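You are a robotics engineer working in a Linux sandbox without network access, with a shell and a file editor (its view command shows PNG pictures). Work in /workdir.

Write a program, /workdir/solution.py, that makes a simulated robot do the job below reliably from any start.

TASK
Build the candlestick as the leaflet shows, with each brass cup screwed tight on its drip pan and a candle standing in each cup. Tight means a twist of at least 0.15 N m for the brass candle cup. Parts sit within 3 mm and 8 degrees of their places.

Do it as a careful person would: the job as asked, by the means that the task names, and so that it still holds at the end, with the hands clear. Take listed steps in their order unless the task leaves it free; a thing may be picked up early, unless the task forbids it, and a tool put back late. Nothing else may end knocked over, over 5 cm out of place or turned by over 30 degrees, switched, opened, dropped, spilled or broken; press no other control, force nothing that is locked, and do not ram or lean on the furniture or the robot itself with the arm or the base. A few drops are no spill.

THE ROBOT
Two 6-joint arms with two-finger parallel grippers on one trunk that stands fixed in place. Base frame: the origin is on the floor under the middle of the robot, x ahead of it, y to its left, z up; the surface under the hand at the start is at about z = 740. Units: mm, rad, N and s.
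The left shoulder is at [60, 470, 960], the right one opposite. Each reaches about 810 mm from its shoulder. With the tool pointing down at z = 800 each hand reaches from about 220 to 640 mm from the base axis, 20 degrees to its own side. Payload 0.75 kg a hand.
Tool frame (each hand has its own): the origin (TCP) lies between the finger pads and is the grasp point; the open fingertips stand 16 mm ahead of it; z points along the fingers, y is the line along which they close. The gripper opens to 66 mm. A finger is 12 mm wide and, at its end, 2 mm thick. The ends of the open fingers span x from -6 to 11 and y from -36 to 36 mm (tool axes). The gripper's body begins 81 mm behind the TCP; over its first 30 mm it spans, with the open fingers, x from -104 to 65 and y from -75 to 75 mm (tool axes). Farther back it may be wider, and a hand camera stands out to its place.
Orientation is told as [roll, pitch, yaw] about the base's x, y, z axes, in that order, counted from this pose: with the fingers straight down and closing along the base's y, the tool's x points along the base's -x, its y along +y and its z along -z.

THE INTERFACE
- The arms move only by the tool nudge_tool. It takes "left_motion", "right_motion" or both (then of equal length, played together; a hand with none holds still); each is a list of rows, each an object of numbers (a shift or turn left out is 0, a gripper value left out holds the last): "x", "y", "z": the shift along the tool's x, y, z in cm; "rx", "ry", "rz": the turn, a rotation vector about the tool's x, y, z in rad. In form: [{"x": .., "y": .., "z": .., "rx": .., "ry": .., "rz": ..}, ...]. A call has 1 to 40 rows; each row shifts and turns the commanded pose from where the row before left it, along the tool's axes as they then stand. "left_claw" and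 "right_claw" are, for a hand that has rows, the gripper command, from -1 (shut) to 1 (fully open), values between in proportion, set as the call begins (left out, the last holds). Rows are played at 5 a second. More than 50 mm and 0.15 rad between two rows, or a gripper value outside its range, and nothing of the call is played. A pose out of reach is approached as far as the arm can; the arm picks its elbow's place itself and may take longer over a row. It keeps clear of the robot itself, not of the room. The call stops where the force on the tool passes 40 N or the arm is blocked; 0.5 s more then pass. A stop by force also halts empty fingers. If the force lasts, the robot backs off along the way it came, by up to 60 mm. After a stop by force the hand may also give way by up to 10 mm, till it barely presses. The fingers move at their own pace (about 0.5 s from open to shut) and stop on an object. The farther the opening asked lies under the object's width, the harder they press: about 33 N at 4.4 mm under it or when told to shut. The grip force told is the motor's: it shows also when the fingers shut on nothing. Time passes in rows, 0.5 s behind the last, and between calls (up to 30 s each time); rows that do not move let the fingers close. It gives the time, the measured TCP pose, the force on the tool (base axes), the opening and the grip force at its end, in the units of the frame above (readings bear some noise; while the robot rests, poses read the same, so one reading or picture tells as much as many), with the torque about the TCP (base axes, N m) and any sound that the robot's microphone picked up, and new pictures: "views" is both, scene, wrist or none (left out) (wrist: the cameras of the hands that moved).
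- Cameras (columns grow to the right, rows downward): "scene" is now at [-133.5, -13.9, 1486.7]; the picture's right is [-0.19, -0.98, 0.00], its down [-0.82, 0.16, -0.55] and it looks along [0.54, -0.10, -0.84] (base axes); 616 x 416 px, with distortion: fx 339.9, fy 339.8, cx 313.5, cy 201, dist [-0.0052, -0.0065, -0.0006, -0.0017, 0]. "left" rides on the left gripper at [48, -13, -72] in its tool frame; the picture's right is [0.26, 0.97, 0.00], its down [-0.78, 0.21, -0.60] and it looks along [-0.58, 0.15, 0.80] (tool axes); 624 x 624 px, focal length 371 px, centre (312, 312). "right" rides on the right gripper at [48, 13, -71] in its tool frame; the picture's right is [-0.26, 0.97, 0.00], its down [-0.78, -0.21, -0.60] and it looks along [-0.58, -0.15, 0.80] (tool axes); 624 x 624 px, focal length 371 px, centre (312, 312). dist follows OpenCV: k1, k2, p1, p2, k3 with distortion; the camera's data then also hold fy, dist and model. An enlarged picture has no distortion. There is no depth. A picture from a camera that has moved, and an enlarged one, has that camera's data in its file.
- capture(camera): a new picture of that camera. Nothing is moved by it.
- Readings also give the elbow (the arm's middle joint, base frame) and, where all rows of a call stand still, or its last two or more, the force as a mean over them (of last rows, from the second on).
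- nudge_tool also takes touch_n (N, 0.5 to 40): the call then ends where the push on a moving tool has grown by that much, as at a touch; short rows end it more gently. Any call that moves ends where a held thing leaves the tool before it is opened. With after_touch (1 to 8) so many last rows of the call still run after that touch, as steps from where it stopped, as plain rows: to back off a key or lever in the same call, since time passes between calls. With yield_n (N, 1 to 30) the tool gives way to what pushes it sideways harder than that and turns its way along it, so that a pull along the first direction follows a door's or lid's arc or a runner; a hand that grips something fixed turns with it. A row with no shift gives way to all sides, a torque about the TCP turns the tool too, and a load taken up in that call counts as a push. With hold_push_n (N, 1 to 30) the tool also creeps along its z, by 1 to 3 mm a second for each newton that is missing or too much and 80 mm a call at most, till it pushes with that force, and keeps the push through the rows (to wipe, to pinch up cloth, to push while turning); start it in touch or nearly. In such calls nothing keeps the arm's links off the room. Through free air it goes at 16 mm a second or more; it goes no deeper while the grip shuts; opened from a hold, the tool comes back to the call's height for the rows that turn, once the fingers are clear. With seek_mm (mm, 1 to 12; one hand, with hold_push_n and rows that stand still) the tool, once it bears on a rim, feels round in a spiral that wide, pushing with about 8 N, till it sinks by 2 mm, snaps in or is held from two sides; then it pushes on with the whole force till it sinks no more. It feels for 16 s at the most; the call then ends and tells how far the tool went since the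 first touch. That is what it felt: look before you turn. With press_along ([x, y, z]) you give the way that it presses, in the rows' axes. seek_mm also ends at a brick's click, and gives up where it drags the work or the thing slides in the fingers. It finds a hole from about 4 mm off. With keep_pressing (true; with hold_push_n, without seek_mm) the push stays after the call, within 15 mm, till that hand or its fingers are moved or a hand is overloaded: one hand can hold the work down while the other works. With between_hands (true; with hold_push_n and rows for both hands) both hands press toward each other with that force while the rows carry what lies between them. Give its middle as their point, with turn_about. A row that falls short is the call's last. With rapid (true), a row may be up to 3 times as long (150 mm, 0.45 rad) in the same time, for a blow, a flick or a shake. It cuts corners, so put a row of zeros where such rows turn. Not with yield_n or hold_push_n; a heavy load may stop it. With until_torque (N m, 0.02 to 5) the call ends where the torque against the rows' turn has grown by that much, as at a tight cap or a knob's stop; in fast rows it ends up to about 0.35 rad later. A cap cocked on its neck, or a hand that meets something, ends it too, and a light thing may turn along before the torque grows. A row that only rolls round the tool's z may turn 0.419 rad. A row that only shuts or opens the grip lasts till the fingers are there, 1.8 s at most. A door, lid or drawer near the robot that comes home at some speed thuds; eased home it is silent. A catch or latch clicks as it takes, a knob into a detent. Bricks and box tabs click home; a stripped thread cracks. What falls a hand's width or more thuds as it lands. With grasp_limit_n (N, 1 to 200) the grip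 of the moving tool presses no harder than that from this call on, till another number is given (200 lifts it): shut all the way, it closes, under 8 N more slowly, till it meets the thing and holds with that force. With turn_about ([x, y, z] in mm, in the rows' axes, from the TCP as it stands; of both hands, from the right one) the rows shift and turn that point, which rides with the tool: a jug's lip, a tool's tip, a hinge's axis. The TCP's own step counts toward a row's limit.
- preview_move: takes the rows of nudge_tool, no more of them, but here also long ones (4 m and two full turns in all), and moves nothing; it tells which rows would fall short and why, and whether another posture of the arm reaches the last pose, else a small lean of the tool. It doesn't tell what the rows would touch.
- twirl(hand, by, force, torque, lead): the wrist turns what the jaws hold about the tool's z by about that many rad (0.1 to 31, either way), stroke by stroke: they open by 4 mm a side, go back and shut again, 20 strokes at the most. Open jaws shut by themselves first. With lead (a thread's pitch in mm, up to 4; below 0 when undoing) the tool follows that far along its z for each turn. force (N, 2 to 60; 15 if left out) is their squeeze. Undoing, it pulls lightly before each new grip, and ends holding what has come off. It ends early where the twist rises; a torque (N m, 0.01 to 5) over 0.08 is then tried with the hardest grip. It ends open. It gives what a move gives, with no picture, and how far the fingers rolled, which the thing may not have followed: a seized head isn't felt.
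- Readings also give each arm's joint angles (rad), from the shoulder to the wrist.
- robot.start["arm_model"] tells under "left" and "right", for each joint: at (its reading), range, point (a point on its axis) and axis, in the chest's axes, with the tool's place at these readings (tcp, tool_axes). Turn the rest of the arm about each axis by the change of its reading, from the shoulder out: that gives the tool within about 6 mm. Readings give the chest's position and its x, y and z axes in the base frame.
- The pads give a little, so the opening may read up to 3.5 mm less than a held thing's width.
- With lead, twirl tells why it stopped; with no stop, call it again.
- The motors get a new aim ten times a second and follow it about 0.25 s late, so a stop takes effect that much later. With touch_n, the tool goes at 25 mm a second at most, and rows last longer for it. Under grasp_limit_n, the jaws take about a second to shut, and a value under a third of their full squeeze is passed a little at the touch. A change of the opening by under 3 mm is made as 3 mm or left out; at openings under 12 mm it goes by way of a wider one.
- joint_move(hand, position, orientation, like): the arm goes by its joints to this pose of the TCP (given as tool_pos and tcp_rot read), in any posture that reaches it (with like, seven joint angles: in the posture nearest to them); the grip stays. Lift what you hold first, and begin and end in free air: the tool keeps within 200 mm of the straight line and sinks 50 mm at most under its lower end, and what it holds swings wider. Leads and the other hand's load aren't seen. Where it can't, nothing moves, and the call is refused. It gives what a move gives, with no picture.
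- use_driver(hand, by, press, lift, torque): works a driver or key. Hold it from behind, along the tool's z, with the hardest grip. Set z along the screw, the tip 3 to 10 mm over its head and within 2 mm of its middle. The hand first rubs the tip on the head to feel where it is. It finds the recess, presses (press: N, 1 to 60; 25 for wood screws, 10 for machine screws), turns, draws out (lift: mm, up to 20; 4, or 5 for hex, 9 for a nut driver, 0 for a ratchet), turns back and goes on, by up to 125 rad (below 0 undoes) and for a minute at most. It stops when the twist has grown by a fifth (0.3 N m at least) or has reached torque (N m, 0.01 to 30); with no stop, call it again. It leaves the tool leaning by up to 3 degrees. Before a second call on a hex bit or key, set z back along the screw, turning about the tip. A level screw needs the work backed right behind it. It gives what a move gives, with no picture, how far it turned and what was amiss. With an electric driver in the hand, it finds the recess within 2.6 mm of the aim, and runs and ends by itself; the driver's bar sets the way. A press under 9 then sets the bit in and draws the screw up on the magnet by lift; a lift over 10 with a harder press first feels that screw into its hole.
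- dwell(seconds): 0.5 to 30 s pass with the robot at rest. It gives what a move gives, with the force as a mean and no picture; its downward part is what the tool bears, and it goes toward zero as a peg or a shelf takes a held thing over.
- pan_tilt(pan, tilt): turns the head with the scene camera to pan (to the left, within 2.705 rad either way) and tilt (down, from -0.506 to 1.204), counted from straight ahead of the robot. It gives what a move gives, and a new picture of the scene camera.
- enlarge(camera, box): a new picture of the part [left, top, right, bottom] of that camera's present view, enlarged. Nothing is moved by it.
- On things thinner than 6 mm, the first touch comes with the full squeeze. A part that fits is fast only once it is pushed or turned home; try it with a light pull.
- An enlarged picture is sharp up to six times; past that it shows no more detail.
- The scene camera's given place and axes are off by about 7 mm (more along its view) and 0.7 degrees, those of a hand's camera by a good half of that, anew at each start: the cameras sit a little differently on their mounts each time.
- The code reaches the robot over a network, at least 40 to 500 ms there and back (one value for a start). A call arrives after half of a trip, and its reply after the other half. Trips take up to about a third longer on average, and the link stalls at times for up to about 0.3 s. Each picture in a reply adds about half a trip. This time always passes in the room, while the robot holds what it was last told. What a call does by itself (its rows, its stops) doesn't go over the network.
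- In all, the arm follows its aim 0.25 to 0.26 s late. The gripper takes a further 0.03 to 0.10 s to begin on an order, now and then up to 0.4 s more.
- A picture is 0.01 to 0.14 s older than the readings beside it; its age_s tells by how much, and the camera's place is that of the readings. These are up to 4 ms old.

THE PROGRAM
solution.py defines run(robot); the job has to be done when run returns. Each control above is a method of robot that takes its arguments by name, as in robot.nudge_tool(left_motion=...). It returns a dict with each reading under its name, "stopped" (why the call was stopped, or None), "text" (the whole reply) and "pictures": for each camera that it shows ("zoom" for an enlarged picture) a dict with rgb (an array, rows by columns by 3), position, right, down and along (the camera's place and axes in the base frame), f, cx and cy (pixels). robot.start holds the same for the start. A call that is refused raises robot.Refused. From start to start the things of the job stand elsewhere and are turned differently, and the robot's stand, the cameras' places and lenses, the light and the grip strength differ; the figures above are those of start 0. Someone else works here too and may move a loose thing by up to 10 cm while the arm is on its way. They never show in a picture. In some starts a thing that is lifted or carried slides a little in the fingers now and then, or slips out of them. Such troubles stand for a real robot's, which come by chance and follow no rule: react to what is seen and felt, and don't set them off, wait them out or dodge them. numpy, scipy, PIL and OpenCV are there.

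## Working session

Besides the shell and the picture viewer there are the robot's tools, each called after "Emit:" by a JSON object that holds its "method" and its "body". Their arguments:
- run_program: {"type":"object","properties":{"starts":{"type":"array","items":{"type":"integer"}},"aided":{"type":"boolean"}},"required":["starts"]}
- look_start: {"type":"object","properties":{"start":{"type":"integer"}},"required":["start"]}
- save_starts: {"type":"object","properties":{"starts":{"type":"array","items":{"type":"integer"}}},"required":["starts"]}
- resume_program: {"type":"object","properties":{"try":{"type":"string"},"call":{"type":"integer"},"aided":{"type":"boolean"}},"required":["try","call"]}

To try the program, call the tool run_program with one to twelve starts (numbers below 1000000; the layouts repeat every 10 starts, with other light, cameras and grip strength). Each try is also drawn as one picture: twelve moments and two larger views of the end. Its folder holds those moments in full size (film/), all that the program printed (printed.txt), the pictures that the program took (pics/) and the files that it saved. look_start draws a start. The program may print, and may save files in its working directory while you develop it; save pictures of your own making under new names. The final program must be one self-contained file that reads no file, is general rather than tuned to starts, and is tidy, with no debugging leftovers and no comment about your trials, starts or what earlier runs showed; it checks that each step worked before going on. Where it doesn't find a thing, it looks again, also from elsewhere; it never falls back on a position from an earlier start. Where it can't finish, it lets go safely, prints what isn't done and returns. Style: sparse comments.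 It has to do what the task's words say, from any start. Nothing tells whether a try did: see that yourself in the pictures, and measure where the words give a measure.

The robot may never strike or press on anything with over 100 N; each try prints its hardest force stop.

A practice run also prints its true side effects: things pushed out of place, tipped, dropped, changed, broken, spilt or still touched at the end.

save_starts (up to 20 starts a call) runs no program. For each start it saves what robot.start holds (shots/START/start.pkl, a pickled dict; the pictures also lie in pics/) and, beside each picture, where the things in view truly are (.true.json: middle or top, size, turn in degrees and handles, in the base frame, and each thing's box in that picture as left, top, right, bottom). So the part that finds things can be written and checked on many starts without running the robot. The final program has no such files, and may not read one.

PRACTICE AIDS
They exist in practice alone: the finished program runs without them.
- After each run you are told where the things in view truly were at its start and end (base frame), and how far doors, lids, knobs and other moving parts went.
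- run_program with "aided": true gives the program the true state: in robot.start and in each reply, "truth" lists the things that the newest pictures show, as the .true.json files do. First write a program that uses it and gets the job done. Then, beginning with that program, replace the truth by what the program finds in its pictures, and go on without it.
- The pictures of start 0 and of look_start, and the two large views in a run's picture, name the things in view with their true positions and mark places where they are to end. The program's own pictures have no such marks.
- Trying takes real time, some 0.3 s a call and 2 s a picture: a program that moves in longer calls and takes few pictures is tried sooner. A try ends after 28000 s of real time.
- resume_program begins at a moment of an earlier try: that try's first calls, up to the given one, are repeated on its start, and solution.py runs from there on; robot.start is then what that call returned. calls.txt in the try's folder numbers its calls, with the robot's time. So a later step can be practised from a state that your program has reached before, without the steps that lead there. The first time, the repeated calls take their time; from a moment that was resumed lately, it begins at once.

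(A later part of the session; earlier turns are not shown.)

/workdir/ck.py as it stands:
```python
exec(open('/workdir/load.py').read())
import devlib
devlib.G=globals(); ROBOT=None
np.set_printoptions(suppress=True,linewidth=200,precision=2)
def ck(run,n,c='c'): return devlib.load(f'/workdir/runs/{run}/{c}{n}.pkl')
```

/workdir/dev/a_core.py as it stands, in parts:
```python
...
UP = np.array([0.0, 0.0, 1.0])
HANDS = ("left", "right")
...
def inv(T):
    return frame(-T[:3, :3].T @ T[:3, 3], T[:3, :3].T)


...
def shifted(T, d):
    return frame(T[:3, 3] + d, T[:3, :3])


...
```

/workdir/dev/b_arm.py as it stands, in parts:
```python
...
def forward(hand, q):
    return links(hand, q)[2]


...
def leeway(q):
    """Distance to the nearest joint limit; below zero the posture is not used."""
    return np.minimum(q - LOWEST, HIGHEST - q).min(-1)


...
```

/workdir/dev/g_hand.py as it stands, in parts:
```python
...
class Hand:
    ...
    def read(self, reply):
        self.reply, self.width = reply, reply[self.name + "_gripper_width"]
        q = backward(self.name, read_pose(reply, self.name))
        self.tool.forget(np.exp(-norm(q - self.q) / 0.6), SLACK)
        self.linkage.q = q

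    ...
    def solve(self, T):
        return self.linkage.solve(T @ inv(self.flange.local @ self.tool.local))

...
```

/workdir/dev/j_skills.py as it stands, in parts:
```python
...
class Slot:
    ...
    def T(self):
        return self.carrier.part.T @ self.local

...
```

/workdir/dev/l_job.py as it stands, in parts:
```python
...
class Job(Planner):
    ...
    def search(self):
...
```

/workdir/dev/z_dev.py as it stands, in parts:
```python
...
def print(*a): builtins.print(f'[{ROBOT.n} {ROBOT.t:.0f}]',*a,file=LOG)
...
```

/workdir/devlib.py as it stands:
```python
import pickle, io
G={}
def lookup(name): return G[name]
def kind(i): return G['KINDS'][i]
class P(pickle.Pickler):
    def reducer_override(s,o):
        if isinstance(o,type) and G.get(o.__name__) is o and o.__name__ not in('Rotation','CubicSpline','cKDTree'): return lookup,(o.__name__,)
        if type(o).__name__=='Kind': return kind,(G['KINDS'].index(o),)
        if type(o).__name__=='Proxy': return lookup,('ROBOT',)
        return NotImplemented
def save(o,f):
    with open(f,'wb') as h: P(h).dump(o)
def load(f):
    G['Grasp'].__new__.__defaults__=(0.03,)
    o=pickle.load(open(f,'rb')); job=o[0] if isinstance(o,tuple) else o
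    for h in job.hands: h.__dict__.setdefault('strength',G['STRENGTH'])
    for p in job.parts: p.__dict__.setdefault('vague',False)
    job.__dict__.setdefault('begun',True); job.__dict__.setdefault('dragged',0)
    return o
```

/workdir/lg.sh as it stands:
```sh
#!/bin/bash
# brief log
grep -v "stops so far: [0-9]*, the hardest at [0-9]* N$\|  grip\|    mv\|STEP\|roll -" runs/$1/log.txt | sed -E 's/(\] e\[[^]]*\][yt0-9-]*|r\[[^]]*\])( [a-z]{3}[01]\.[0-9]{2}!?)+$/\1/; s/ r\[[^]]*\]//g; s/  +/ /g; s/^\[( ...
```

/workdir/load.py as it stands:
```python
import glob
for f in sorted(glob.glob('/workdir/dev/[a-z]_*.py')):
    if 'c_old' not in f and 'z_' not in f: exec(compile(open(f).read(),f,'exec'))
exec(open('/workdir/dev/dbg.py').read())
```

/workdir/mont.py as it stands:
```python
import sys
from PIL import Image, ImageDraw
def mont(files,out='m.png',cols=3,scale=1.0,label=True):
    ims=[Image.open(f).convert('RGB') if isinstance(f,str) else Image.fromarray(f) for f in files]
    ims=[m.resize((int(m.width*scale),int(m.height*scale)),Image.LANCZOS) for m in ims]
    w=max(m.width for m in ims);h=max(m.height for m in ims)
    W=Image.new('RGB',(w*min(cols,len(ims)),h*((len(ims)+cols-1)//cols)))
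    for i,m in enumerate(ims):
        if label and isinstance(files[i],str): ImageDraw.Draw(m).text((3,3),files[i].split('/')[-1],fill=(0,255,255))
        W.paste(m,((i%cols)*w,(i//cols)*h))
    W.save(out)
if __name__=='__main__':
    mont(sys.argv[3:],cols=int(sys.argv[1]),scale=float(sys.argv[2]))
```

View /workdir/runs/027_start10/film.png

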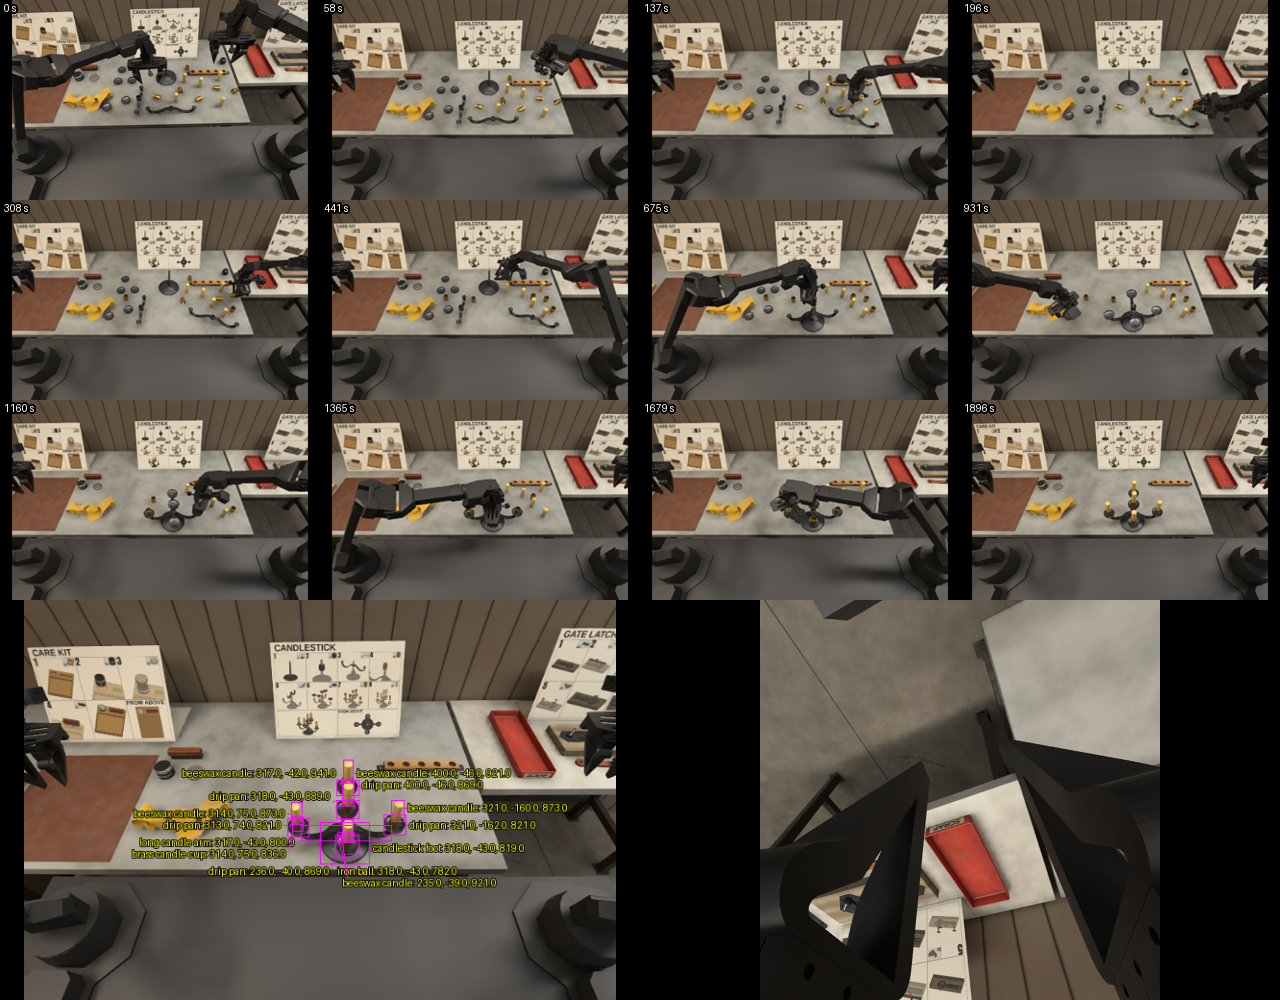

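```bash
cd /workdir; ./lg.sh 027_start13 200 | sed -n '/^16[0-9] PICK\|^17[0-9] PICK/,$p' | head -40; echo; ./lg.sh 027_start11 200 | awk '$1>=262 && $1<=310'
```

```text
160 PICK left foot rest 0 [550.7 -18. 818.7] open 35.6 tilt 36 q [-0.8 -0.3 0.6 0. 0.6 0.1]
162 look l foo0.82/168 d[-1. -0.2 0.2] e[-6.4 -3.4 -0.1]y7
162 RECOVER left None
162 PICK right foot rest 0 [549.6 -18.4 818.9] open 35.6 tilt 36 q [ 0.9 -0.3 0.7 -0.5 0.7 0.8]
164 look r foo0.74/150 d[ 0.8 0.5 -0.2] e[-6.1 -2.9 -0.2]y3
172 sink True 0.6,0.1,8.8 .. -1.1,-0.7,-4.8 0.8,0.2,-2.0 Fz 2.9
177 look r foo0.75/150 d[ 0.4 -0.1 0. ] e[-7.1 -2.8 -0.2]y-5
177 rehearse [360.1 -51.9] -25 96.0 cpu 91
177 PICK right ball rest 0 [ 725.3 -264.5 760. ] open 58 tilt 36 q [ 0.3 -0.2 0.5 0.2 0.7 -0.4]
178 look r bal0.90/100 d[ 1.7 -0.6 0. ] e[-6.4 -4.3 0. ]y-1
178 RECOVER right None
179 PICK right ball rest 0 [ 726.6 -265.3 760. ] open 58 tilt 36 q [ 0.3 -0.2 0.5 0.2 0.7 -0.3]
180 look r bal0.94/107 d[-0. 0. 0.1] e[-6.4 -4.2 0. ]y-1
184 sink True -1.5,-0.8,8.2 -1.4,0.7,2.1 -0.1,-0.5,0.2 Fz 1.9
187 FIT ball [360.1 -51.8 762.1]
188 look r bal0.75/52 d[-3.6 0.5 1.6] e[-5.1 -3.6 0.8]y12t1 foo0.00!/0 d[-0.2 0.1 -0.1] e[-7. -2.8 -0.2]y-5
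188 Trying again: the candlestick is not where it was.
188 RECOVER right ball
189 DOWN [ 684.1 -331.2 740. ] rest 0
190 look r bal0.72/50 d[-0.4 -0.1 0. ] e[-6.2 -4.4 0.7]y13t12
190 Trying again: a move is beyond the right hand's reach.
190 RECOVER right ball
191 Trying again: a move is beyond the right hand's reach.
191 RECOVER right ball
192 Trying again: a move is beyond the right hand's reach.
192 RECOVER right ball
193 Trying again: a move is beyond the right hand's reach.
193 RECOVER right ball
194 Trying again: a move is beyond the right hand's reach.
194 RECOVER right ball
195 Trying again: a move is beyond the right hand's reach.
195 RECOVER right ball
196 Trying again: a move is beyond the right hand's reach.
196 RECOVER right ball
197 Trying again: a move is beyond the right hand's reach.
197 Stopping: a move is beyond the right hand's reach
197 RECOVER right ball
198 While clearing the hands: a move is beyond the right hand's reach.
198 RECOVER right ball
199 While clearing the hands: a move is beyond the right hand's reach.

262 look l foo0.76/142 d[-0.5 1.1 -0.3] e[-4.7 2.8 -0.3]y5
262 rehearse [313.2 -2.2] 62 75.0 cpu 87
262 PICK right ball rest 0 [511.9 -16.6 760.1] open 58 tilt 28 q [ 0.8 -0.4 0.9 -0.1 0.6 0.4]
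264 look r bal0.97/102 d[-0. 0.1 -0. ] e[-5.1 3.4 0.1]y2
273 sink True 1.9,-0.7,11.6 .. 1.5,-0.1,-0.7 0.5,-0.6,-1.1 Fz 2.3
275 FIT ball [313.3 -2.2 762. ]
276 look r bal0.73/69 d[-0.2 0.1 -0.2] e[-4.4 1.8 1.2]y1t1 foo1.00!/16 d[0.4 0.3 0.2] e[-4.7 2.8 -0.3]y5
276 Trying again: the candlestick is not where it was.
276 RECOVER right ball
277 DOWN [511.9 -16.6 740.1] rest 0
278 look r bal0.76/73 d[-0.2 -0.1 -0. ] e[-5. 3.1 -0.4]y0
285 sink True 0.8,1.5,11.6 .. 0.9,0.5,0.8 1.0,0.6,0.7 Fz 5.0
287 look r bal0.92/98 d[ 0.1 -0.3 0. ] e[-5. 2.8 0. ]y0
294 adopt: unknown []
294 PICK right ball rest 0 [513. -16.1 760. ] open 58 tilt 28 q [ 0.8 -0.4 0.9 0.1 0.6 -0. ]
295 look r bal0.95/105 d[-0. -0.1 -0.1] e[-5. 2.9 -0. ]y0
303 sink True -0.4,-1.1,8.1 .. 2.1,-0.1,-0.0 1.2,0.5,-0.3 Fz 2.6
305 FIT ball [313.3 -2.3 762. ]
306 look r bal0.72/63 d[-0.1 -0.1 -0.1] e[-3.6 1.2 0.7]y1 foo0.84!/16 d[0. 0.3 0.1] e[-4.6 2.8 -0.3]y5
306 Trying again: the candlestick is not where it was.
306 RECOVER right ball
307 DOWN [513. -16.1 740. ] rest 0
308 look r bal0.76/68 d[-0.1 -0. -0. ] e[-5.5 2.6 -0.3]y1t1
```

```bash
cd /workdir; for s in 10 11 12 14 15 16 17 18 19; do echo -n "$s: "; python3 - <<EOF
import re
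L=open('runs/027_start$s/log.txt').read().split('\n')
out=[];cur=None
for l in L:
    if 'SCREW' in l: cur=[0,[]]
    m=re.search(r'roll (-?[\d.]+) -> (-?[\d.]+) M (-?[\d.]+)',l)
    if m and cur is not None:
        if float(m[1])>0: cur[1].append(float(m[3]))
        else: cur[0]+=1
    if 'seated' in l and cur: out.append('%d:%s'%(cur[0],','.join('%d'%(100*x) for x in cur[1][-4:]))); cur=None
print(' | '.join(out))
EOF
done
```

```text
10: 4:-13,12,24,31 | 4:-1,-21,19,37 | 4:3,6,-19,31 | 4:3,-10,16,26 | 4:18,19,22,30
11: 4:9,6,-19,35 | 4:0,0,1,37 | 5:20,22,21,28 | 4:-12,15,22,35 | 4:-16,20,26,33
12: 4:-9,11,26,35 | 4:8,14,25,36 | 4:-15,18,20,26 | 4:-12,15,19,28 | 7:15,18,21,28
14: 4:5,-10,21,30 | 4:6,-15,24,30 | 4:1,-17,24,34 | 4:17,19,26,44 | 4:15,22,26,30
15: 4:6,-11,14,28 | 4:21,19,24,46 | 4:-13,19,21,31 | 4:14,16,20,27 | 4:-12,10,19,28
16: 4:2,-16,25,35 | 4:-2,-16,15,36 | 5:10,20,25,27 | 4:16,19,15,31 | 4:15,22,24,34
17: 4:2,-1,-5,36 | 4:-15,15,16,27 | 5:-12,19,25,27 | 4:-6,16,22,26 | 5:19,18,-27,28
18: 4:8,-12,15,28 | 4:5,-28,25,35 | 4:-13,11,17,28 | 5:21,13,6,26 | 5:0,-10,15,27
19: 4:20,16,26,43 | 4:6,17,23,32 | 5:23,26,12,30 | 4:-14,14,25,41 | 4:14,14,20,28
```

```bash
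cd /workdir; cat > scr.py <<'EOF'
import re,sys
for run in sys.argv[1:]:
    L=open(f'runs/{run}/log.txt').read().split('\n'); cur=None
    for l in L:
        if 'SCREW' in l: cur=[l.split()[0][1:]]
        m=re.search(r'roll (-?[\d.]+) -> (-?[\d.]+) M (-?[\d.]+) ?(.*)',l)
        if m and cur is not None:
            cur.append('|' if float(m[1])<0 else ('' if float(m[1])==.12 else 'F')+'%.2f:%d'%(float(m[2]),100*float(m[3]))+('s' if m[4] else ''))
        if 'seated' in l and cur:
            s=' '.join(cur).split('|'); print(run[-2:],cur[0],len(s)-1,'|'.join(s[-2:])[-175:]); cur=None
EOF
python3 scr.py 027_start11 027_start17 027_start18 027_start12 027_start19
```

```text
11 767 4  F2.68:6 | F1.04:-19s 1.12:35
11 836 4  F2.69:0 | F1.22:1s 1.30:37
11 881 5  F2.69:6 | F0.78:-10s 0.88:20 1.00:22 1.11:21 1.23:28
11 945 4  F2.69:10 | F0.97:-12s 1.06:15 1.17:22 1.28:35
11 1049 4  F2.69:6 | F0.92:-16s 1.01:20 1.12:26 1.24:33
17 634 4  F2.69:-1 | F0.90:-5s 0.98:36
17 678 4  F2.69:7 | F1.10:-15s 1.20:15 1.32:16 1.43:27
17 725 5  F2.69:9 | F0.90:-12s 1.00:19 1.11:25 1.23:27
17 800 4  F2.69:2 | F1.45:-6s 1.54:16 1.66:22 1.77:26
17 851 5  F2.38:-10s 2.48:14 2.59:19 2.71:18 | F-2.65:-27s -2.58:28
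18 632 4  F2.69:8 | F0.94:-12s 1.04:15 1.15:28
18 680 4  F2.69:5 | F1.21:-28s 1.28:25 1.39:35
18 727 4  F2.69:0 | F0.79:-13s 0.89:11 1.00:17 1.11:28
18 780 5  F2.70:7 | F-1.24:-12s -1.15:13 -1.03:16 -0.91:21 -0.79:13 -0.66:6 -0.56:26
18 845 5  F2.69:0 | F-2.16:-10s -2.06:15 -1.95:27
12 569 4  F2.69:5 | F0.99:-9s 1.09:11 1.21:26 1.32:35
12 626 4  F2.69:7 | F1.01:-13s 1.10:8 1.22:14 1.33:25 1.44:36
12 681 4  F2.68:0 | F1.09:-15s 1.18:18 1.30:20 1.42:26
12 722 4  F2.68:5 | F1.05:-12s 1.15:15 1.27:19 1.38:28
12 769 7  F2.69:2 | F1.19:-15s 1.28:15 1.40:18 1.52:21 1.64:28
19 838 4  F2.69:4 | F0.93:-18s 1.02:22 1.14:20 1.25:16 1.37:26 1.48:43
19 885 4  F2.69:4 | F0.98:-12s 1.07:12 1.19:18 1.32:6 1.43:17 1.55:23 1.66:32
19 936 5  F2.70:-2 | F0.24:-21s 0.33:21 0.45:23 0.57:26 0.70:12 0.80:30
19 989 4  F2.69:5 | F1.29:-14s 1.38:14 1.49:25 1.61:41
19 1044 4  F2.69:4 | F0.80:-11s 0.90:11 1.02:9 1.13:14 1.25:14 1.37:20 1.49:28
```

```bash
cd /workdir; ./lg.sh 027_start19 150 | grep -A1 "FIT ball" | head -24; ./lg.sh 027_start11 150 | grep -A3 "FIT ball" | tail -5; python3 mont.py 3 0.7 runs/027_start11/o276.jpg runs/027_start13/o188.jpg runs/027_start19/o198.jpg
```

```text
173 FIT ball [358.2 0.8 762. ]
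174 look r bal0.64/58 d[ 0.4 -0.4 -1.7] e[5.4 3.8 1.3]y-3t2 foo0.82/18 d[-0. 0.3 0.1] e[ 4.4 4.8 -0.3]y0
--
225 FIT ball [357.9 0.3 762. ]
226 look r bal0.81/69 d[-0. -0. -0.2] e[4.5 4.1 0.7]y0 foo0.00!/0 d[0.1 0. 0. ] e[ 5. 4.2 -0.3]y-1
--
255 FIT ball [357.8 0.1 762. ]
256 look r bal0.67/58 d[ 0.3 -0.1 -1.8] e[5.2 3.6 0.8]y3t3 foo0.81/22 d[-0. -0.2 0.2] e[ 4.9 4.1 -0.3]y-1
--
299 FIT ball [357.6 -0. 762. ]
300 look r bal0.82/67 d[-0.3 -0. -0.3] e[5.3 4.2 0.9]y1 foo0.00!/0 d[0.3 0.1 0.1] e[ 4.8 4. -0.3]y-0
--
328 FIT ball [357.6 -0. 762. ]
329 look r bal1.00/91 d[ 0.3 -0.1 0.1] e[5.6 3.7 0.9]y0 foo1.00!/17 d[-0.3 -0.4 -0.2] e[ 4.7 4. -0.3]y-0
--
357 FIT ball [357.5 -0. 762. ]
358 look r bal0.92/81 d[-0.2 -0.5 0.1] e[4.9 3.8 0.4]y0t1 foo0.85/41 d[-0.2 0.4 0.2] e[ 4.7 4.1 -0.3]y-0
--
424 FIT ball [313.3 -2.3 761.9]
425 look r bal0.85/81 d[ 0.5 -0.6 -0.2] e[-4.2 1.3 0.6]y-0 foo0.80/35 d[ 0.4 -0.2 0. ] e[-4.5 2.6 -0.4]y5
427 look r bal0.89/78 d[ 0. -0.1 0. ] e[-4.3 1.7 0.6]y0t1 foo0.97/61 d[-0.2 0. -0. ] e[-4.5 2.6 -0.4]y4
434 sink True -0.1,-1.0,10.3 .. -0.4,-0.3,-1.3 -0.3,-0.4,-1.0 Fz -5.8
```

View /workdir/m.png

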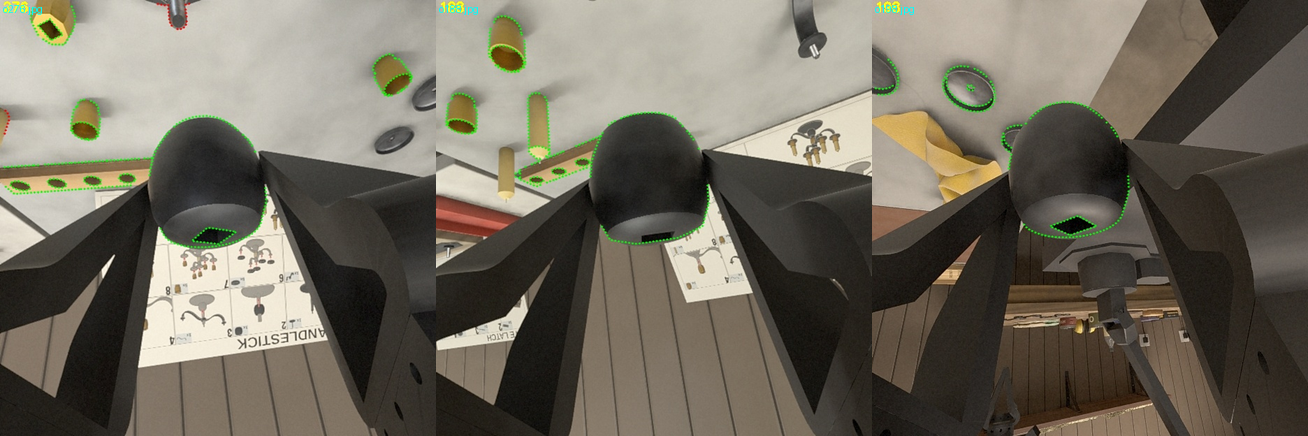

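```bash
cd /workdir; for c in 10:364 10:775 11:1100 18:954; do s=${c%:*}; n=${c#*:}; echo "== $c"; ./lg.sh 027_start$s 170 | awk -v n=$n '$1>=n-24 && $1<=n+4' | tail -9; done; python3 - <<'EOF'
exec(open('ck.py').read())
for run,n,h in (('027_start13',190,1),('027_start10',364,0),('027_start10',775,1),('027_start11',1100,1),('027_start18',954,1)):
    job=ck(run,n); hand=job.hands[h]; print(run,n,'q',hand.q,'T',hand.T[:3,3],'lee',leeway(hand.q).round(2), hand.held and hand.held.kind.name)
    if n==190:
        G=hand.origin@inv(hand.held.local); print(hand.solve(shifted(G,8*UP)), hand.solve(shifted(hand.T,30*UP)), hand.linkage.bias)
EOF
```

```text
== 10:364
355 look l pan0.85/191 d[-0.3 0.3 0.3] e[ 4.7 -4. 0.4]t1 lon0.96/71 d[-0.2 -1.5 -0.4] e[ 5.5 -3.8 0.5]y0
357 look l pan0.82/180 d[-0.1 0.1 0.1] e[ 3.8 -2.7 0.2]t1 lon0.95/69 d[-0.1 -0.2 -0.3] e[ 5.5 -3.8 0.3]y0
361 sink False 0.3,1.3,14.2 .. -0.3,-0.3,8.1 1.1,-0.6,7.7 Fz -1.1
364 sink False 1.2,-0.6,15.7 .. 0.6,-0.3,8.4 0.9,-0.7,9.3 Fz -1.8
364 height 16.1 lateral [0.8 0.8]
364 Trying again: a move is beyond the left hand's reach.
364 RECOVER left pan
366 DOWN [392.7 195.3 739.9] rest 0
367 look l pan0.72/169 d[-0.1 -0.1 -0. ] e[ 5.4 -4.9 0.2]t1
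== 10:775
770 sink True -1.2,0.2,13.9 .. -1.2,-1.0,-3.8 1.3,-0.7,-4.5 Fz 0.8
773 sink True 1.5,-0.0,3.5 .. -0.1,0.6,1.9 -0.1,0.3,-0.3 Fz 1.1
773 height 13.6 lateral [-0.4 -0.1]
775 sink False 0.2,1.7,15.5 0.1,1.4,11.7 0.0,1.9,11.8 Fz 0.4
775 height 9.9 lateral [-0.9 -0.2]
775 Trying again: a move is beyond the right hand's reach.
775 RECOVER right candle
777 DOWN [ 414.8 -267.9 740. ] rest 0
778 look r can1.00/42 d[0.1 0.1 0. ] e[ 3.6 -4.2 0.7]t1
== 11:1100
1092 PICK right candle rest 0 [ 324.5 -231.6 779.3] open 37.8 tilt 20 q [ 0.5 -1. 1.9 0.6 0.7 1.2]
1093 look r can1.00/39 d[-0.3 -0.1 -0. ] e[-3.5 2.4 0.3]
1096 sink True 0.0,1.6,9.5 0.7,-0.4,4.7 -0.8,0.3,0.5 Fz 3.4
1098 FIT candle [375.1 98. 832.5]
1100 look r can0.97/39 d[ 0. -0.1 -0.4] e[-5.2 1.6 0.2]t1 cup0.70/105 d[ 0.7 0.9 -0.8]
1100 Trying again: a move is beyond the right hand's reach.
1100 RECOVER right candle
1101 DOWN [ 324.5 -231.5 739.9] rest 0
1103 look r can0.95/39 d[ 0. 0.1 -0.1] e[-3.4 2. -0.7]t1
== 18:954
951 sink True 0.5,-0.6,14.7 .. -0.6,-1.9,-1.5 0.3,-0.3,-0.5 Fz -3.4
953 sink True 0.6,0.3,7.4 1.5,1.9,4.0 -0.2,0.2,-3.0 Fz -1.5
953 height 10.8 lateral [0.4 0.3]
954 sink False 0.4,1.5,12.7 0.5,1.8,13.1 Fz 1.3
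954 height 11.2 lateral [0.6 0.4]
954 Trying again: a move is beyond the right hand's reach.
954 RECOVER right candle
956 DOWN [ 295.9 -340.8 739.9] rest 0
957 look r can1.00/44 d[ 0.2 -0.1 -0.2] e[ 1.4 -0.2 -0.1]t1
027_start13 190 q [ 0.24 -0.54  1.24  0.61  0.05 -0.71] T [ 675.13 -334.28  787.84] lee -0.17 ball
[ 0.25 -0.5   1.23 -2.95  0.02  2.88] [ 0.24 -0.6   1.24  0.25  0.1  -0.35] [-0.02 -0.01  0.01  0.06 -0.   -0.05 -3.68 -5.8   1.08]
027_start10 364 q [-1.22 -0.25  0.28  0.19  1.07 -0.31] T [ 333.22 -159.93  848.8 ] lee 0.06 pan
027_start10 775 q [ 1.1  -0.53  0.59  0.08  1.36  2.64] T [317.13  69.94 904.22] lee 0.26 candle
027_start11 1100 q [ 1.1  -0.64  0.7  -0.07  1.16 -2.73] T [351.93  72.57 933.24] lee 0.17 candle
027_start18 954 q [ 0.96 -0.51  0.53  0.13  1.38  2.67] T [387.6   42.21 906.83] lee 0.23 candle
```

```bash
cd /workdir; grep -v "stops so far" runs/027_start10/log.txt | awk -F'[][ ]' '$2>=758 && $2<=775' | cut -c1-330; python3 - <<'EOF'
import numpy as np
np.set_printoptions(suppress=True,linewidth=200,precision=3)
S=np.loadtxt('runs/027_start10/steps.txt')
for r in S[(S[:,0]>=764)&(S[:,0]<=775)]: print(int(r[0]),r[15:21],r[21:27]-r[15:21],r[39:45])
EOF
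```

```text
[758 1581]   grip 0 -> 19.4 33.2
[759 1582] FIT candle [318.   71.5 832.3]
[760 1589]   look r can0.85/39 d[0.3 0.1 0.1] r[-0.2 -0.4  0.4] e[ 3.5 -4.2 -1.6]t1 cup1.00/139 d[ 0.4 -0.1  0.9] r[0.4 0.3 0. ] e[ 4.4 -3.9 -0.2] sho1.00! lon0.00! foo1.00! cup0.96 pan0.87 pan0.41! cup0.00!
[762 1592]   look r can0.96/43 d[0.1 0.  0.2] r[-0.1 -0.1  0.4] e[ 3.7 -3.5 -1. ]t1 cup1.00/72 d[-0.8 -2.2  1.7] r[-5.   1.5 -0.3] e[ 3.9 -4.9  1.6] sho0.96 lon0.00! foo1.00! cup0.87 pan0.87 pan0.73 cup0.00!
[770 1603]   sink True -1.2,0.2,13.9 0.2,-0.6,11.6 0.3,-0.3,9.5 0.5,-0.4,7.3 0.8,0.4,4.6 0.9,-0.1,1.6 -1.2,-0.0,-3.3 -1.2,-1.0,-3.8 1.3,-0.7,-4.5 Fz 0.8
[773 1607]   sink True 1.5,-0.0,3.5 -0.2,0.8,1.9 -0.1,0.6,1.9 -0.1,0.3,-0.3 Fz 1.1
[773 1607]   height 13.6 lateral [-0.4 -0.1]
[775 1609]   sink False 0.2,1.7,15.5 0.1,1.4,11.7 0.0,1.9,11.8 Fz 0.4
[775 1609]   height 9.9 lateral [-0.9 -0.2]
[775 1609] Trying again: a move is beyond the right hand's reach.
[775 1609] STEP cpu 124 wall 3260 rss 178
[775 1609] RECOVER right candle
764 [ 1.095 -0.513  0.478  0.076  1.464  2.656] [-0.    -0.     0.008  0.001 -0.008 -0.001] [ 0.    -0.001  0.011  0.001 -0.012 -0.001]
765 [ 1.095 -0.513  0.485  0.076  1.455  2.655] [-0.001  0.     0.007  0.001 -0.006 -0.   ] [ 0.    -0.001  0.012  0.001 -0.011 -0.001]
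766 [ 1.094 -0.513  0.492  0.077  1.449  2.655] [ 0.    -0.003  0.015  0.    -0.017  0.   ] [ 0.    -0.001  0.013  0.002 -0.013 -0.001]
767 [ 1.094 -0.515  0.507  0.077  1.432  2.655] [-0.     0.     0.01  -0.001 -0.008  0.001] [ 0.    -0.     0.008  0.001 -0.006 -0.001]
768 [ 1.094 -0.515  0.517  0.076  1.424  2.656] [-0.    -0.003  0.022  0.009 -0.017 -0.011] [ 0.    -0.     0.005  0.002 -0.004 -0.   ]
769 [ 1.094 -0.518  0.539  0.085  1.407  2.646] [-0.     0.     0.001 -0.002  0.003 -0.001] [-0.     0.     0.    -0.003 -0.002 -0.   ]
770 [ 1.094 -0.518  0.539  0.083  1.41   2.645] [ 0.    -0.002  0.007 -0.009 -0.012  0.005] [-0.     0.     0.    -0.001 -0.005 -0.   ]
771 [ 1.094 -0.52   0.546  0.074  1.398  2.649] [ 0.    -0.003  0.012  0.008 -0.01   0.   ] [ 0.     0.     0.012  0.004 -0.01  -0.001]
772 [ 1.094 -0.523  0.558  0.081  1.388  2.649] [ 0.     0.    -0.    -0.001  0.001 -0.006] [-0.     0.     0.006 -0.001 -0.005 -0.001]
773 [ 1.095 -0.523  0.558  0.08   1.388  2.643] [-0.    -0.001  0.009  0.    -0.008 -0.001] [-0.     0.     0.006 -0.001 -0.005 -0.001]
774 [ 1.094 -0.524  0.567  0.08   1.38   2.642] [-0.    -0.001  0.014  0.    -0.013 -0.001] [-0.     0.     0.013  0.    -0.013 -0.001]
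775 [ 1.094 -0.525  0.581  0.08   1.367  2.641] [ 0.001 -0.003  0.006 -0.    -0.006  0.001] [-0.     0.     0.013  0.    -0.013 -0.001]
```

```bash
cd /workdir; ./lg.sh 027_start14 210 | awk '$1>=872 && $1<=936' | grep -v "^$" | cut -c1-200
```

```text
872 look l can0.97/35 d[0. 0. 0.] e[ 0.9 -1.1 0.9] cup1.00/46 d[-0.2 -0. -0.4]
878 sink True 0.7,0.5,16.0 .. 0.2,-0.5,3.2 -0.4,0.2,-0.9 Fz 1.8
880 sink True -0.3,0.2,7.1 0.0,-1.3,7.5 -0.3,0.0,0.6 Fz 1.4
880 height 14.4 lateral [-0.2 0.3]
883 sink False -0.3,-0.1,16.4 .. -0.4,-0.2,10.8 0.4,0.1,9.0 Fz 1.3
883 height 7.1 lateral [ 0.3 -0.2]
885 look l can1.00/33 d[-0. 0. -0.1] e[ 1.5 -0.7 1.1] cup1.00/139 d[ 0.4 -0.9 -0.2]
887 look l can0.82/28 d[ 0.1 -0.1 0. ] e[ 0.6 -0.5 1.1]t1 cup1.00/26 d[-0.8 0.2 -0.3]
896 sink True 2.7,-0.5,15.4 .. 0.1,-0.6,0.7 0.8,-0.3,1.0 Fz -2.0
900 sink True 0.9,-0.3,9.0 .. -0.0,-0.6,4.0 -0.4,-0.3,-0.0 Fz 0.5
900 height 13.8 lateral [-0.5 0.2]
903 sink False -0.3,-0.4,15.8 .. -0.4,-0.1,10.3 -0.2,-0.7,9.9 Fz 2.8
903 height 7.9 lateral [-0.7 -0.1]
905 look l can1.00/34 d[-0.1 0.1 -0. ] e[ 0.6 -0.7 0.7] cup1.00/135 d[ 0.1 -0.4 0.2]
907 look l can0.97/35 d[0. 0. 0.] e[ 1.6 -1. 1.7] cup0.98/43 d[-0.2 0.3 -0.5]
913 sink False 0.4,0.1,16.1 .. -0.2,-0.5,3.0 -0.1,-0.9,2.4 Fz 1.3
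916 sink True -0.1,-0.9,10.4 .. 0.2,-0.6,2.8 0.1,0.8,-2.3 Fz 1.4
916 height 11.5 lateral [0.7 0.3]
918 sink False 0.1,0.8,13.5 0.4,0.8,11.9 0.3,0.8,10.4 Fz -0.5
918 height 8.4 lateral [0.8 0.2]
920 look l can1.00/36 d[-0. 0. -0.] e[ 1.2 -1.1 0.6] cup1.00/135 d[-0.1 -0.2 0.4]
922 look l can0.97/35 d[0. 0. 0.] e[ 1.2 -0.8 0.4] cup1.00/52 d[-0.1 0.2 0.6]
928 sink False -1.0,1.6,13.8 .. 0.4,0.4,2.6 -0.2,0.4,2.3 Fz 1.0
931 sink True -0.2,0.5,10.3 .. 0.7,-0.5,3.7 -0.4,0.3,-2.7 Fz 0.3
931 height 11.1 lateral [0.1 0.5]
934 sink False -0.3,0.5,13.1 .. -0.4,0.1,9.2 -0.6,-0.0,7.2 Fz 1.2
934 height 5.2 lateral [-0.3 0.5]
935 Trying again: the candle would not go on.
935 RECOVER left candle
```

```bash
cd /workdir; cat > stp.py <<'EOF'
exec(open('ck.py').read())
np.set_printoptions(precision=0)
for a in sys.argv[1:]:
    s,lo,hi=a.split(':'); S=np.loadtxt(f'runs/{s}/steps.txt'); print(a)
    for r in S[(S[:,0]>=int(lo))&(S[:,0]<=int(hi))]:
        h=HANDS[int(r[1])]; q0,q,u0,u,dq=r[15:45].reshape(5,6); z=lambda q:forward(h,q)[2,3]
        print(int(r[0]),'q12 %.2f %.2f'%tuple(q0[1:3]),'side',r[4:6].astype(int),r[10:12].astype(int),'want',1000*dq[1:5],'got',1000*(q-q0)[1:5],'u-q',1000*(u-q)[1:5],'dz %.1f %.1f'%(z(q0+dq)-z(q0),z(q)-z(q0)))
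EOF
python3 stp.py 027_start10:358:364 027_start14:908:918 027_start17:478:500; ./lg.sh 027_start17 190 | awk '$1>=470 && $1<=532' | head -24
```

```text
027_start10:358:364
358 q12 -0.23 0.19 side [0 1] [0 1] want [ -2.  16.  -1. -18.] got [ -5.  25.  -8. -28.] u-q [-30. -14.  -2.   6.] dz -3.2 -4.3
359 q12 -0.23 0.21 side [0 1] [0 1] want [ -1.  13.   2. -11.] got [ -6.  23.   5. -13.] u-q [-25. -23.  -0.   9.] dz -3.4 -3.6
360 q12 -0.24 0.24 side [0 1] [0 1] want [ -0.  11.  -2. -14.] got [-2.  0. -5. -4.] u-q [-23. -13.  -2.  -1.] dz -3.0 1.6
361 q12 -0.24 0.24 side [0 1] [0 1] want [-0.  9.  2. -8.] got [ -4.  11.   7. -13.] u-q [-19. -15.  -3.   3.] dz -2.7 -0.3
362 q12 -0.24 0.25 side [0 1] [0 1] want [ 0. 10. -2. -6.] got [ -9.  49.   0. -33.] u-q [-10. -54. -10.  30.] dz -3.6 -10.1
363 q12 -0.25 0.30 side [0 1] [0 1] want [  0.   9.   4. -14.] got [  6. -20.  -3.   8.] u-q [-16. -25.   2.   8.] dz -2.1 2.7
364 q12 -0.25 0.28 side [0 1] [0 1] want [ 0.  9. -1. -7.] got [-3.  5. -1. -5.] u-q [-13. -21.  -2.   6.] dz -2.9 0.9
027_start14:908:918
908 q12 -0.50 0.48 side [0 1] [0 1] want [ -0.  11.  -0. -11.] got [ -4.  20.   4. -16.] u-q [-43.  16. -17.  -8.] dz -3.3 -3.7
909 q12 -0.51 0.50 side [0 1] [0 1] want [  0.  10.   1. -11.] got [ 0.  6. -0. -7.] u-q [-43.  20. -11. -13.] dz -3.0 -1.9
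910 q12 -0.51 0.50 side [0 1] [0 1] want [  0.  12.   1. -12.] got [ -2.   9.   0. -10.] u-q [-41.  22. -11. -14.] dz -3.4 -1.5
911 q12 -0.51 0.51 side [0 1] [0 1] want [ 0. 10.  2. -9.] got [ -1.  19.  -1. -16.] u-q [-40.  13.  -9.  -7.] dz -3.0 -5.0
912 q12 -0.51 0.53 side [0 1] [0 1] want [  0.  13.   2. -14.] got [ 0.  3. -1. -6.] u-q [-40.  23.  -6. -15.] dz -3.8 -1.0
913 q12 -0.51 0.53 side [0 1] [0 1] want [ 0. 10.  1. -9.] got [ -4.  10.   1. -11.] u-q [-36.  23.  -6. -13.] dz -3.0 -0.6
914 q12 -0.51 0.55 side [0 1] [0 1] want [ 0. 11.  1. -9.] got [  2.  17.   2. -15.] u-q [-38.  17.  -6.  -7.] dz -3.5 -6.2
915 q12 -0.51 0.56 side [0 1] [0 1] want [  0.  14.   2. -14.] got [ -1.   8.   0. -10.] u-q [-36.  23.  -5. -11.] dz -4.1 -1.4
916 q12 -0.51 0.57 side [0 1] [0 1] want [ 0.  9.  1. -8.] got [ -1.  18.   6. -13.] u-q [-35.  14. -11.  -6.] dz -2.8 -5.0
917 q12 -0.51 0.59 side [0 1] [0 1] want [  0.  11.   1. -12.] got [ -2.  10.   1. -10.] u-q [-34.  15. -11.  -8.] dz -3.2 -1.7
918 q12 -0.51 0.60 side [0 1] [0 1] want [  0.  13.   1. -14.] got [ 1.  3. -1. -3.] u-q [-35.  25.  -8. -18.] dz -3.8 -1.5
027_start17:478:500
478 q12 -0.45 0.45 side [0 1] [0 1] want [-0.  0. -2. -1.] got [-1.  4. -4. -5.] u-q [-42.  17.   1. -14.] dz 0.0 -0.3
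479 q12 -0.45 0.46 side [0 1] [0 1] want [ 0.  9.  1. -9.] got [-3.  4.  4. -4.] u-q [-39.  22.   3. -19.] dz -2.7 0.4
480 q12 -0.45 0.46 side [0 1] [0 1] want [ 0. 10. -2. -9.] got [-0.  6.  2. -5.] u-q [-39.  25.  -6. -22.] dz -2.9 -1.8
481 q12 -0.45 0.47 side [0 1] [0 1] want [  0.  11.  -1. -12.] got [ -1.   4.  -6. -10.] u-q [-38.  33.  -0. -24.] dz -3.4 -0.5
486 q12 -0.45 0.42 side [0 1] [0 1] want [ -1.  12.  -2. -15.] got [ -1.   7.  -4. -11.] u-q [-48.  32.   1. -23.] dz -3.0 -1.4
487 q12 -0.45 0.42 side [0 1] [0 1] want [ -1.  13.   5. -13.] got [ -2.  16.   3. -12.] u-q [-46.  28.   8. -24.] dz -3.4 -3.5
488 q12 -0.46 0.44 side [0 1] [0 1] want [ -0.  12.  -1. -15.] got [ -6.  27.   0. -24.] u-q [-40.  13.   2. -15.] dz -3.4 -4.3
489 q12 -0.46 0.47 side [0 1] [0 1] want [  0.  10.  -1. -14.] got [ 0. -0. -1. -9.] u-q [-41.  24.   2. -19.] dz -3.0 0.1
490 q12 -0.46 0.47 side [0 1] [0 1] want [ 0. 11. -2. -6.] got [-2.  9.  2. -6.] u-q [-39.  25.  -2. -19.] dz -3.3 -1.6
491 q12 -0.46 0.48 side [0 1] [0 1] want [ 0.  8. -2. -6.] got [ -1.  23.  -1. -17.] u-q [-37.  10.  -2.  -9.] dz -2.4 -6.3
492 q12 -0.47 0.50 side [0 1] [0 1] want [ 0. -0. -1. -3.] got [ 1. -3. -4.  3.] u-q [-38.  13.   1. -14.] dz 0.1 0.7
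493 q12 -0.47 0.50 side [0 1] [0 1] want [ 0. -0.  1. -2.] got [-1. -2.  4.  0.] u-q [-36.  15.   3. -17.] dz 0.1 1.5
494 q12 -0.47 0.49 side [0 1] [0 1] want [  0.   9.  -0. -10.] got [ 0.  1. -3. -8.] u-q [-36.  24.   1. -19.] dz -2.8 -0.1
495 q12 -0.47 0.49 side [0 1] [0 1] want [ 0.  9.  2. -5.] got [-2.  8. -0. -6.] u-q [-35.  25.   8. -17.] dz -2.9 -1.5
496 q12 -0.47 0.50 side [0 1] [0 1] want [ 0. 12.  1. -8.] got [ -0.  21.  -0. -14.] u-q [-35.  16.   9. -12.] dz -3.6 -6.4
497 q12 -0.47 0.52 side [0 1] [0 1] want [  0.  10.   0. -11.] got [-2.  7.  1. -6.] u-q [-32.  19.   8. -17.] dz -3.0 -0.5
498 q12 -0.47 0.53 side [0 1] [0 1] want [  0.  14.   0. -15.] got [ -2.  10.   1. -13.] u-q [-31.  23.   8. -19.] dz -4.2 -2.1
470 look l pan0.92/176 d[ 0.3 -0.1 0.7] e[ 4. -0.2 0.4]t1 sho0.82/92 d[-0.1 -0. -0.3] e[ 3.7 -0.2 -0.4]y0
472 look l pan0.81/164 d[0.1 0. 0.2] e[ 3.6 -0.4 0.2] sho0.81/64 d[-0.1 -0.2 -0.1] e[ 3.7 -0.3 -0.4]y0
478 sink True 0.6,-0.4,18.5 .. 0.5,0.6,0.5 -0.2,-0.3,0.2 Fz 0.7
481 sink False -0.1,-0.3,8.2 .. 0.2,0.1,6.8 -0.1,-1.6,6.4 Fz 0.5
481 height 12.9 lateral [-0.6 1.5]
483 look l pan0.93/180 d[0. 0. 0.1] e[ 3.7 -0.4 0.9] sho0.89/95 d[-0. 0.2 -0.3] e[ 3.7 -1.2 -0.6]y-0
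485 look l pan0.82/164 d[0. 0. 0.] e[ 4.5 -0.5 1. ] sho0.77/61 d[ 0. -0.2 -0.1] e[ 3.7 -1.3 -0.6]y-0
493 sink True -0.0,1.4,15.3 .. -0.7,0.4,-1.0 0.1,0.2,0.6 Fz -2.6
496 sink True 0.1,0.2,8.6 .. 0.3,-1.1,7.0 -0.6,0.5,0.5 Fz 0.2
496 height 7.0 lateral [ 0.7 -0.1]
498 sink False -0.5,0.5,9.0 -0.5,0.5,8.6 0.1,0.3,6.5 Fz 1.4
498 height 4.5 lateral [ 0.1 -0.3]
500 look l pan0.92/176 d[0. 0. 0.] e[ 4.4 -0.2 0.7] sho0.88/92 d[-0.1 0.4 -0.2] e[ 3.7 -1.1 -0.6]y-1
502 look l pan0.82/159 d[ 0. -0. 0.] e[ 3.7 -0.1 1.2] sho0.77/64 d[ 0.1 -0.2 -0.1] e[ 3.7 -1.2 -0.7]y-1
511 sink False 0.3,1.1,14.6 .. -0.3,1.2,-1.5 0.3,-0.9,2.5 Fz -5.6
515 sink False 0.3,-0.9,10.5 .. 0.3,0.2,4.8 0.3,0.0,4.7 Fz 5.2
515 height 11.2 lateral [-0.2 -0.1]
517 look l pan0.93/173 d[ 0. -0. 0.] e[ 4.5 -0.7 0.9]t1 sho0.89/95 d[-0.2 0.3 -0.2] e[ 3.5 -0.2 -0.7]y-0
519 look l pan0.83/164 d[ 0. -0. 0.] e[ 4.4 -0.4 0.8] sho0.72/58 d[-0.1 -0.1 0.1] e[ 3.5 -0.2 -0.6]y-0
523 sink False 0.3,-0.0,15.2 .. 0.5,0.0,9.4 0.7,-0.4,8.7 Fz 1.3
529 sink True 0.7,-0.4,16.7 .. 0.4,-0.6,2.6 0.3,-0.2,0.5 Fz 0.1
529 height 7.0 lateral [-0.4 0. ]
531 sink False 0.4,-0.2,9.0 0.3,-0.2,9.1 0.6,-0.9,9.2 Fz 0.6
531 height 7.2 lateral [-0.9 0.5]
```

```bash
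cd /workdir; ./lg.sh 027_start19 190 | awk '$1>=432 && $1<=660' | grep -v "RECOVER\|DOWN" | cut -c1-150 | awk 'NR<=26 || NR>=56' | head -70
```

```text
433 sink False 0.4,0.9,32.5 .. -0.3,-0.1,1.1 -0.2,0.1,1.3 Fz -3.1
433 height 69.7 lateral [-0.2 -0.1]
438 sink True -0.0,0.1,61.7 .. 0.0,0.8,10.0 -0.1,0.7,0.7 Fz 0.6
438 height 8.7 lateral [-0.4 0.5]
440 look r lon0.98/65 d[0. 0. 0.3] e[4.9 4.2 1. ]y0
441 seated (array([ 0. , 0. , -0.1]), array([-0. , 0.2, 0.2]))
441 PICK right spacer rest 0 [ 474.8 -272.9 756.8] open 42 tilt 0 q [ 0.5 -0.7 1.4 -0. 0.8 0.9]
442 look r spa0.97/102 d[ 0. -0.2 -0.2] e[ 5.8 5. -0.2]y1
448 sink True -0.5,0.2,7.7 .. -0.2,-1.2,-1.0 0.0,0.2,-1.2 Fz 3.2
450 FIT spacer [357.9 0.2 818.7]
451 look r spa0.98/90 d[ 0.3 -0.4 0.1] e[5.6 4.8 0.4]y-0t1 foo0.92/61 d[ 0.2 -0.4 0.2] e[ 5. 4.1 -0.1]y0
453 look r spa0.98/91 d[ 0. -0.1 -0. ] e[ 5.5 4.1 -0.4]y0t1 foo0.97/57 d[-0. 0.3 0.2] e[ 5. 4.1 -0.1]y0
462 sink True 0.3,-0.0,14.0 .. 1.1,1.7,0.6 0.5,-0.1,0.6 Fz -3.5
467 sink False 0.6,-0.1,29.6 .. -0.1,-0.1,20.2 1.1,0.7,18.7 Fz 1.0
467 height 70.5 lateral [0.5 1.1]
469 look r spa0.98/91 d[-0. 0. -0.] e[5.3 3.8 0.4]y0 foo0.94/61 d[ 0.1 -0.1 0.2] e[ 5. 4.1 -0.1]y0
471 look r spa0.96/89 d[ 0. -0.1 -0. ] e[5.7 4.2 0.6]y0t1 foo0.97/60 d[-0.1 0.2 0.2] e[ 5. 4.2 -0.1]y0
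477 sink True -0.5,-0.0,14.0 .. -0.3,-0.2,3.0 -0.0,-0.1,0.3 Fz 1.1
485 sink False 0.0,-0.1,29.3 .. -0.2,0.3,6.9 0.1,0.3,6.7 Fz 0.3
485 height 58.6 lateral [-0.1 0.3]
487 look r spa0.99/92 d[-0. 0. -0.] e[5.1 4.3 0.4]y-1t1 foo0.95/63 d[-0.1 -0.3 0.2] e[ 5.1 4.1 -0.1]y0
489 look r spa0.99/91 d[ 0. -0. 0.] e[5.2 4.5 0.2]y-1t1 foo0.98/56 d[-0. 0.3 0.1] e[ 5.1 4.3 -0. ]y0
492 sink False -0.0,-0.8,14.5 .. 0.4,0.7,13.1 0.9,1.4,11.5 Fz 1.4
503 sink False 1.0,1.5,40.5 .. 0.1,-0.5,8.2 -0.3,0.3,8.2 Fz 0.0
503 height 60.1 lateral [-0.4 0.1]
505 look r spa0.99/81 d[-0. 0. -0.] e[5.2 3.8 0.4]y-1t1 foo0.92/58 d[-0.2 0. 0.2] e[ 5.1 4.2 -0. ]y0
604 look r spa0.97/92 d[ 0.2 -0. -0. ] e[5.5 4.4 0.7]y3 foo0.95/63 d[-0.3 -0.1 0.1] e[4.9 3.6 0.1]y0
606 look r spa0.92/85 d[ 0. -0. -0.] e[ 5.1 4.1 -0.4]y3 foo0.98/63 d[0.2 0.1 0.1] e[5. 3.6 0.1]y0
612 sink True -1.3,-0.5,13.9 .. -0.1,-0.7,0.3 0.1,0.2,0.7 Fz -1.2
618 sink False 0.2,0.2,29.7 .. -0.0,-0.7,16.9 0.2,-0.0,15.5 Fz 0.9
618 height 67.4 lateral [0.2 0.1]
619 Trying again: the spacer would not go on.
623 look r spa0.93/85 d[-0. 0. -0.] e[ 5.1 5.1 -0.3]y2t1
629 sink True -1.3,2.0,9.9 .. 0.3,3.7,0.8 0.8,3.8,0.6 Fz 5.4
631 look r spa0.90/94 d[ 0.2 -0. -0.1] e[ 4.9 4.4 -0. ]y1
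631 PICK right spacer rest 0 [ 480.9 -267.6 757. ] open 42 tilt 0 q [ 0.5 -0.7 1.4 -0. 0.9 0.9]
632 look r spa0.96/105 d[ 0. -0. -0.3] e[ 5. 4.4 -0. ]y1
635 sink True -2.2,0.1,9.3 -0.1,0.0,4.1 -0.2,-0.2,0.4 Fz 2.7
637 FIT spacer [358. -0.4 819. ]
638 look r spa0.99/94 d[-0.1 0.1 -0.3] e[ 5.4 4.7 -0.2]y0t1 foo0.89/56 d[0.4 0.1 0.1] e[5.3 3.7 0.1]y0
640 look r spa0.96/91 d[ 0. -0.1 -0. ] e[5.1 3.7 0. ]y0t1 foo1.00/52 d[-0.5 0.5 0.1] e[5.1 4. 0.1]y0
645 sink True -0.3,-0.4,8.2 .. -0.5,-0.9,-2.8 0.2,-0.2,-4.2 Fz -3.5
654 sink True 0.3,-0.2,24.8 .. -0.3,0.1,3.6 -0.2,0.2,0.5 Fz 2.5
654 height 52.3 lateral [-0.3 0.1]
659 sink False 0.0,0.3,54.3 .. -0.1,-0.4,1.4 0.2,-0.3,1.3 Fz 8.2
659 height -0.7 lateral [ 0.3 -0.2]
```

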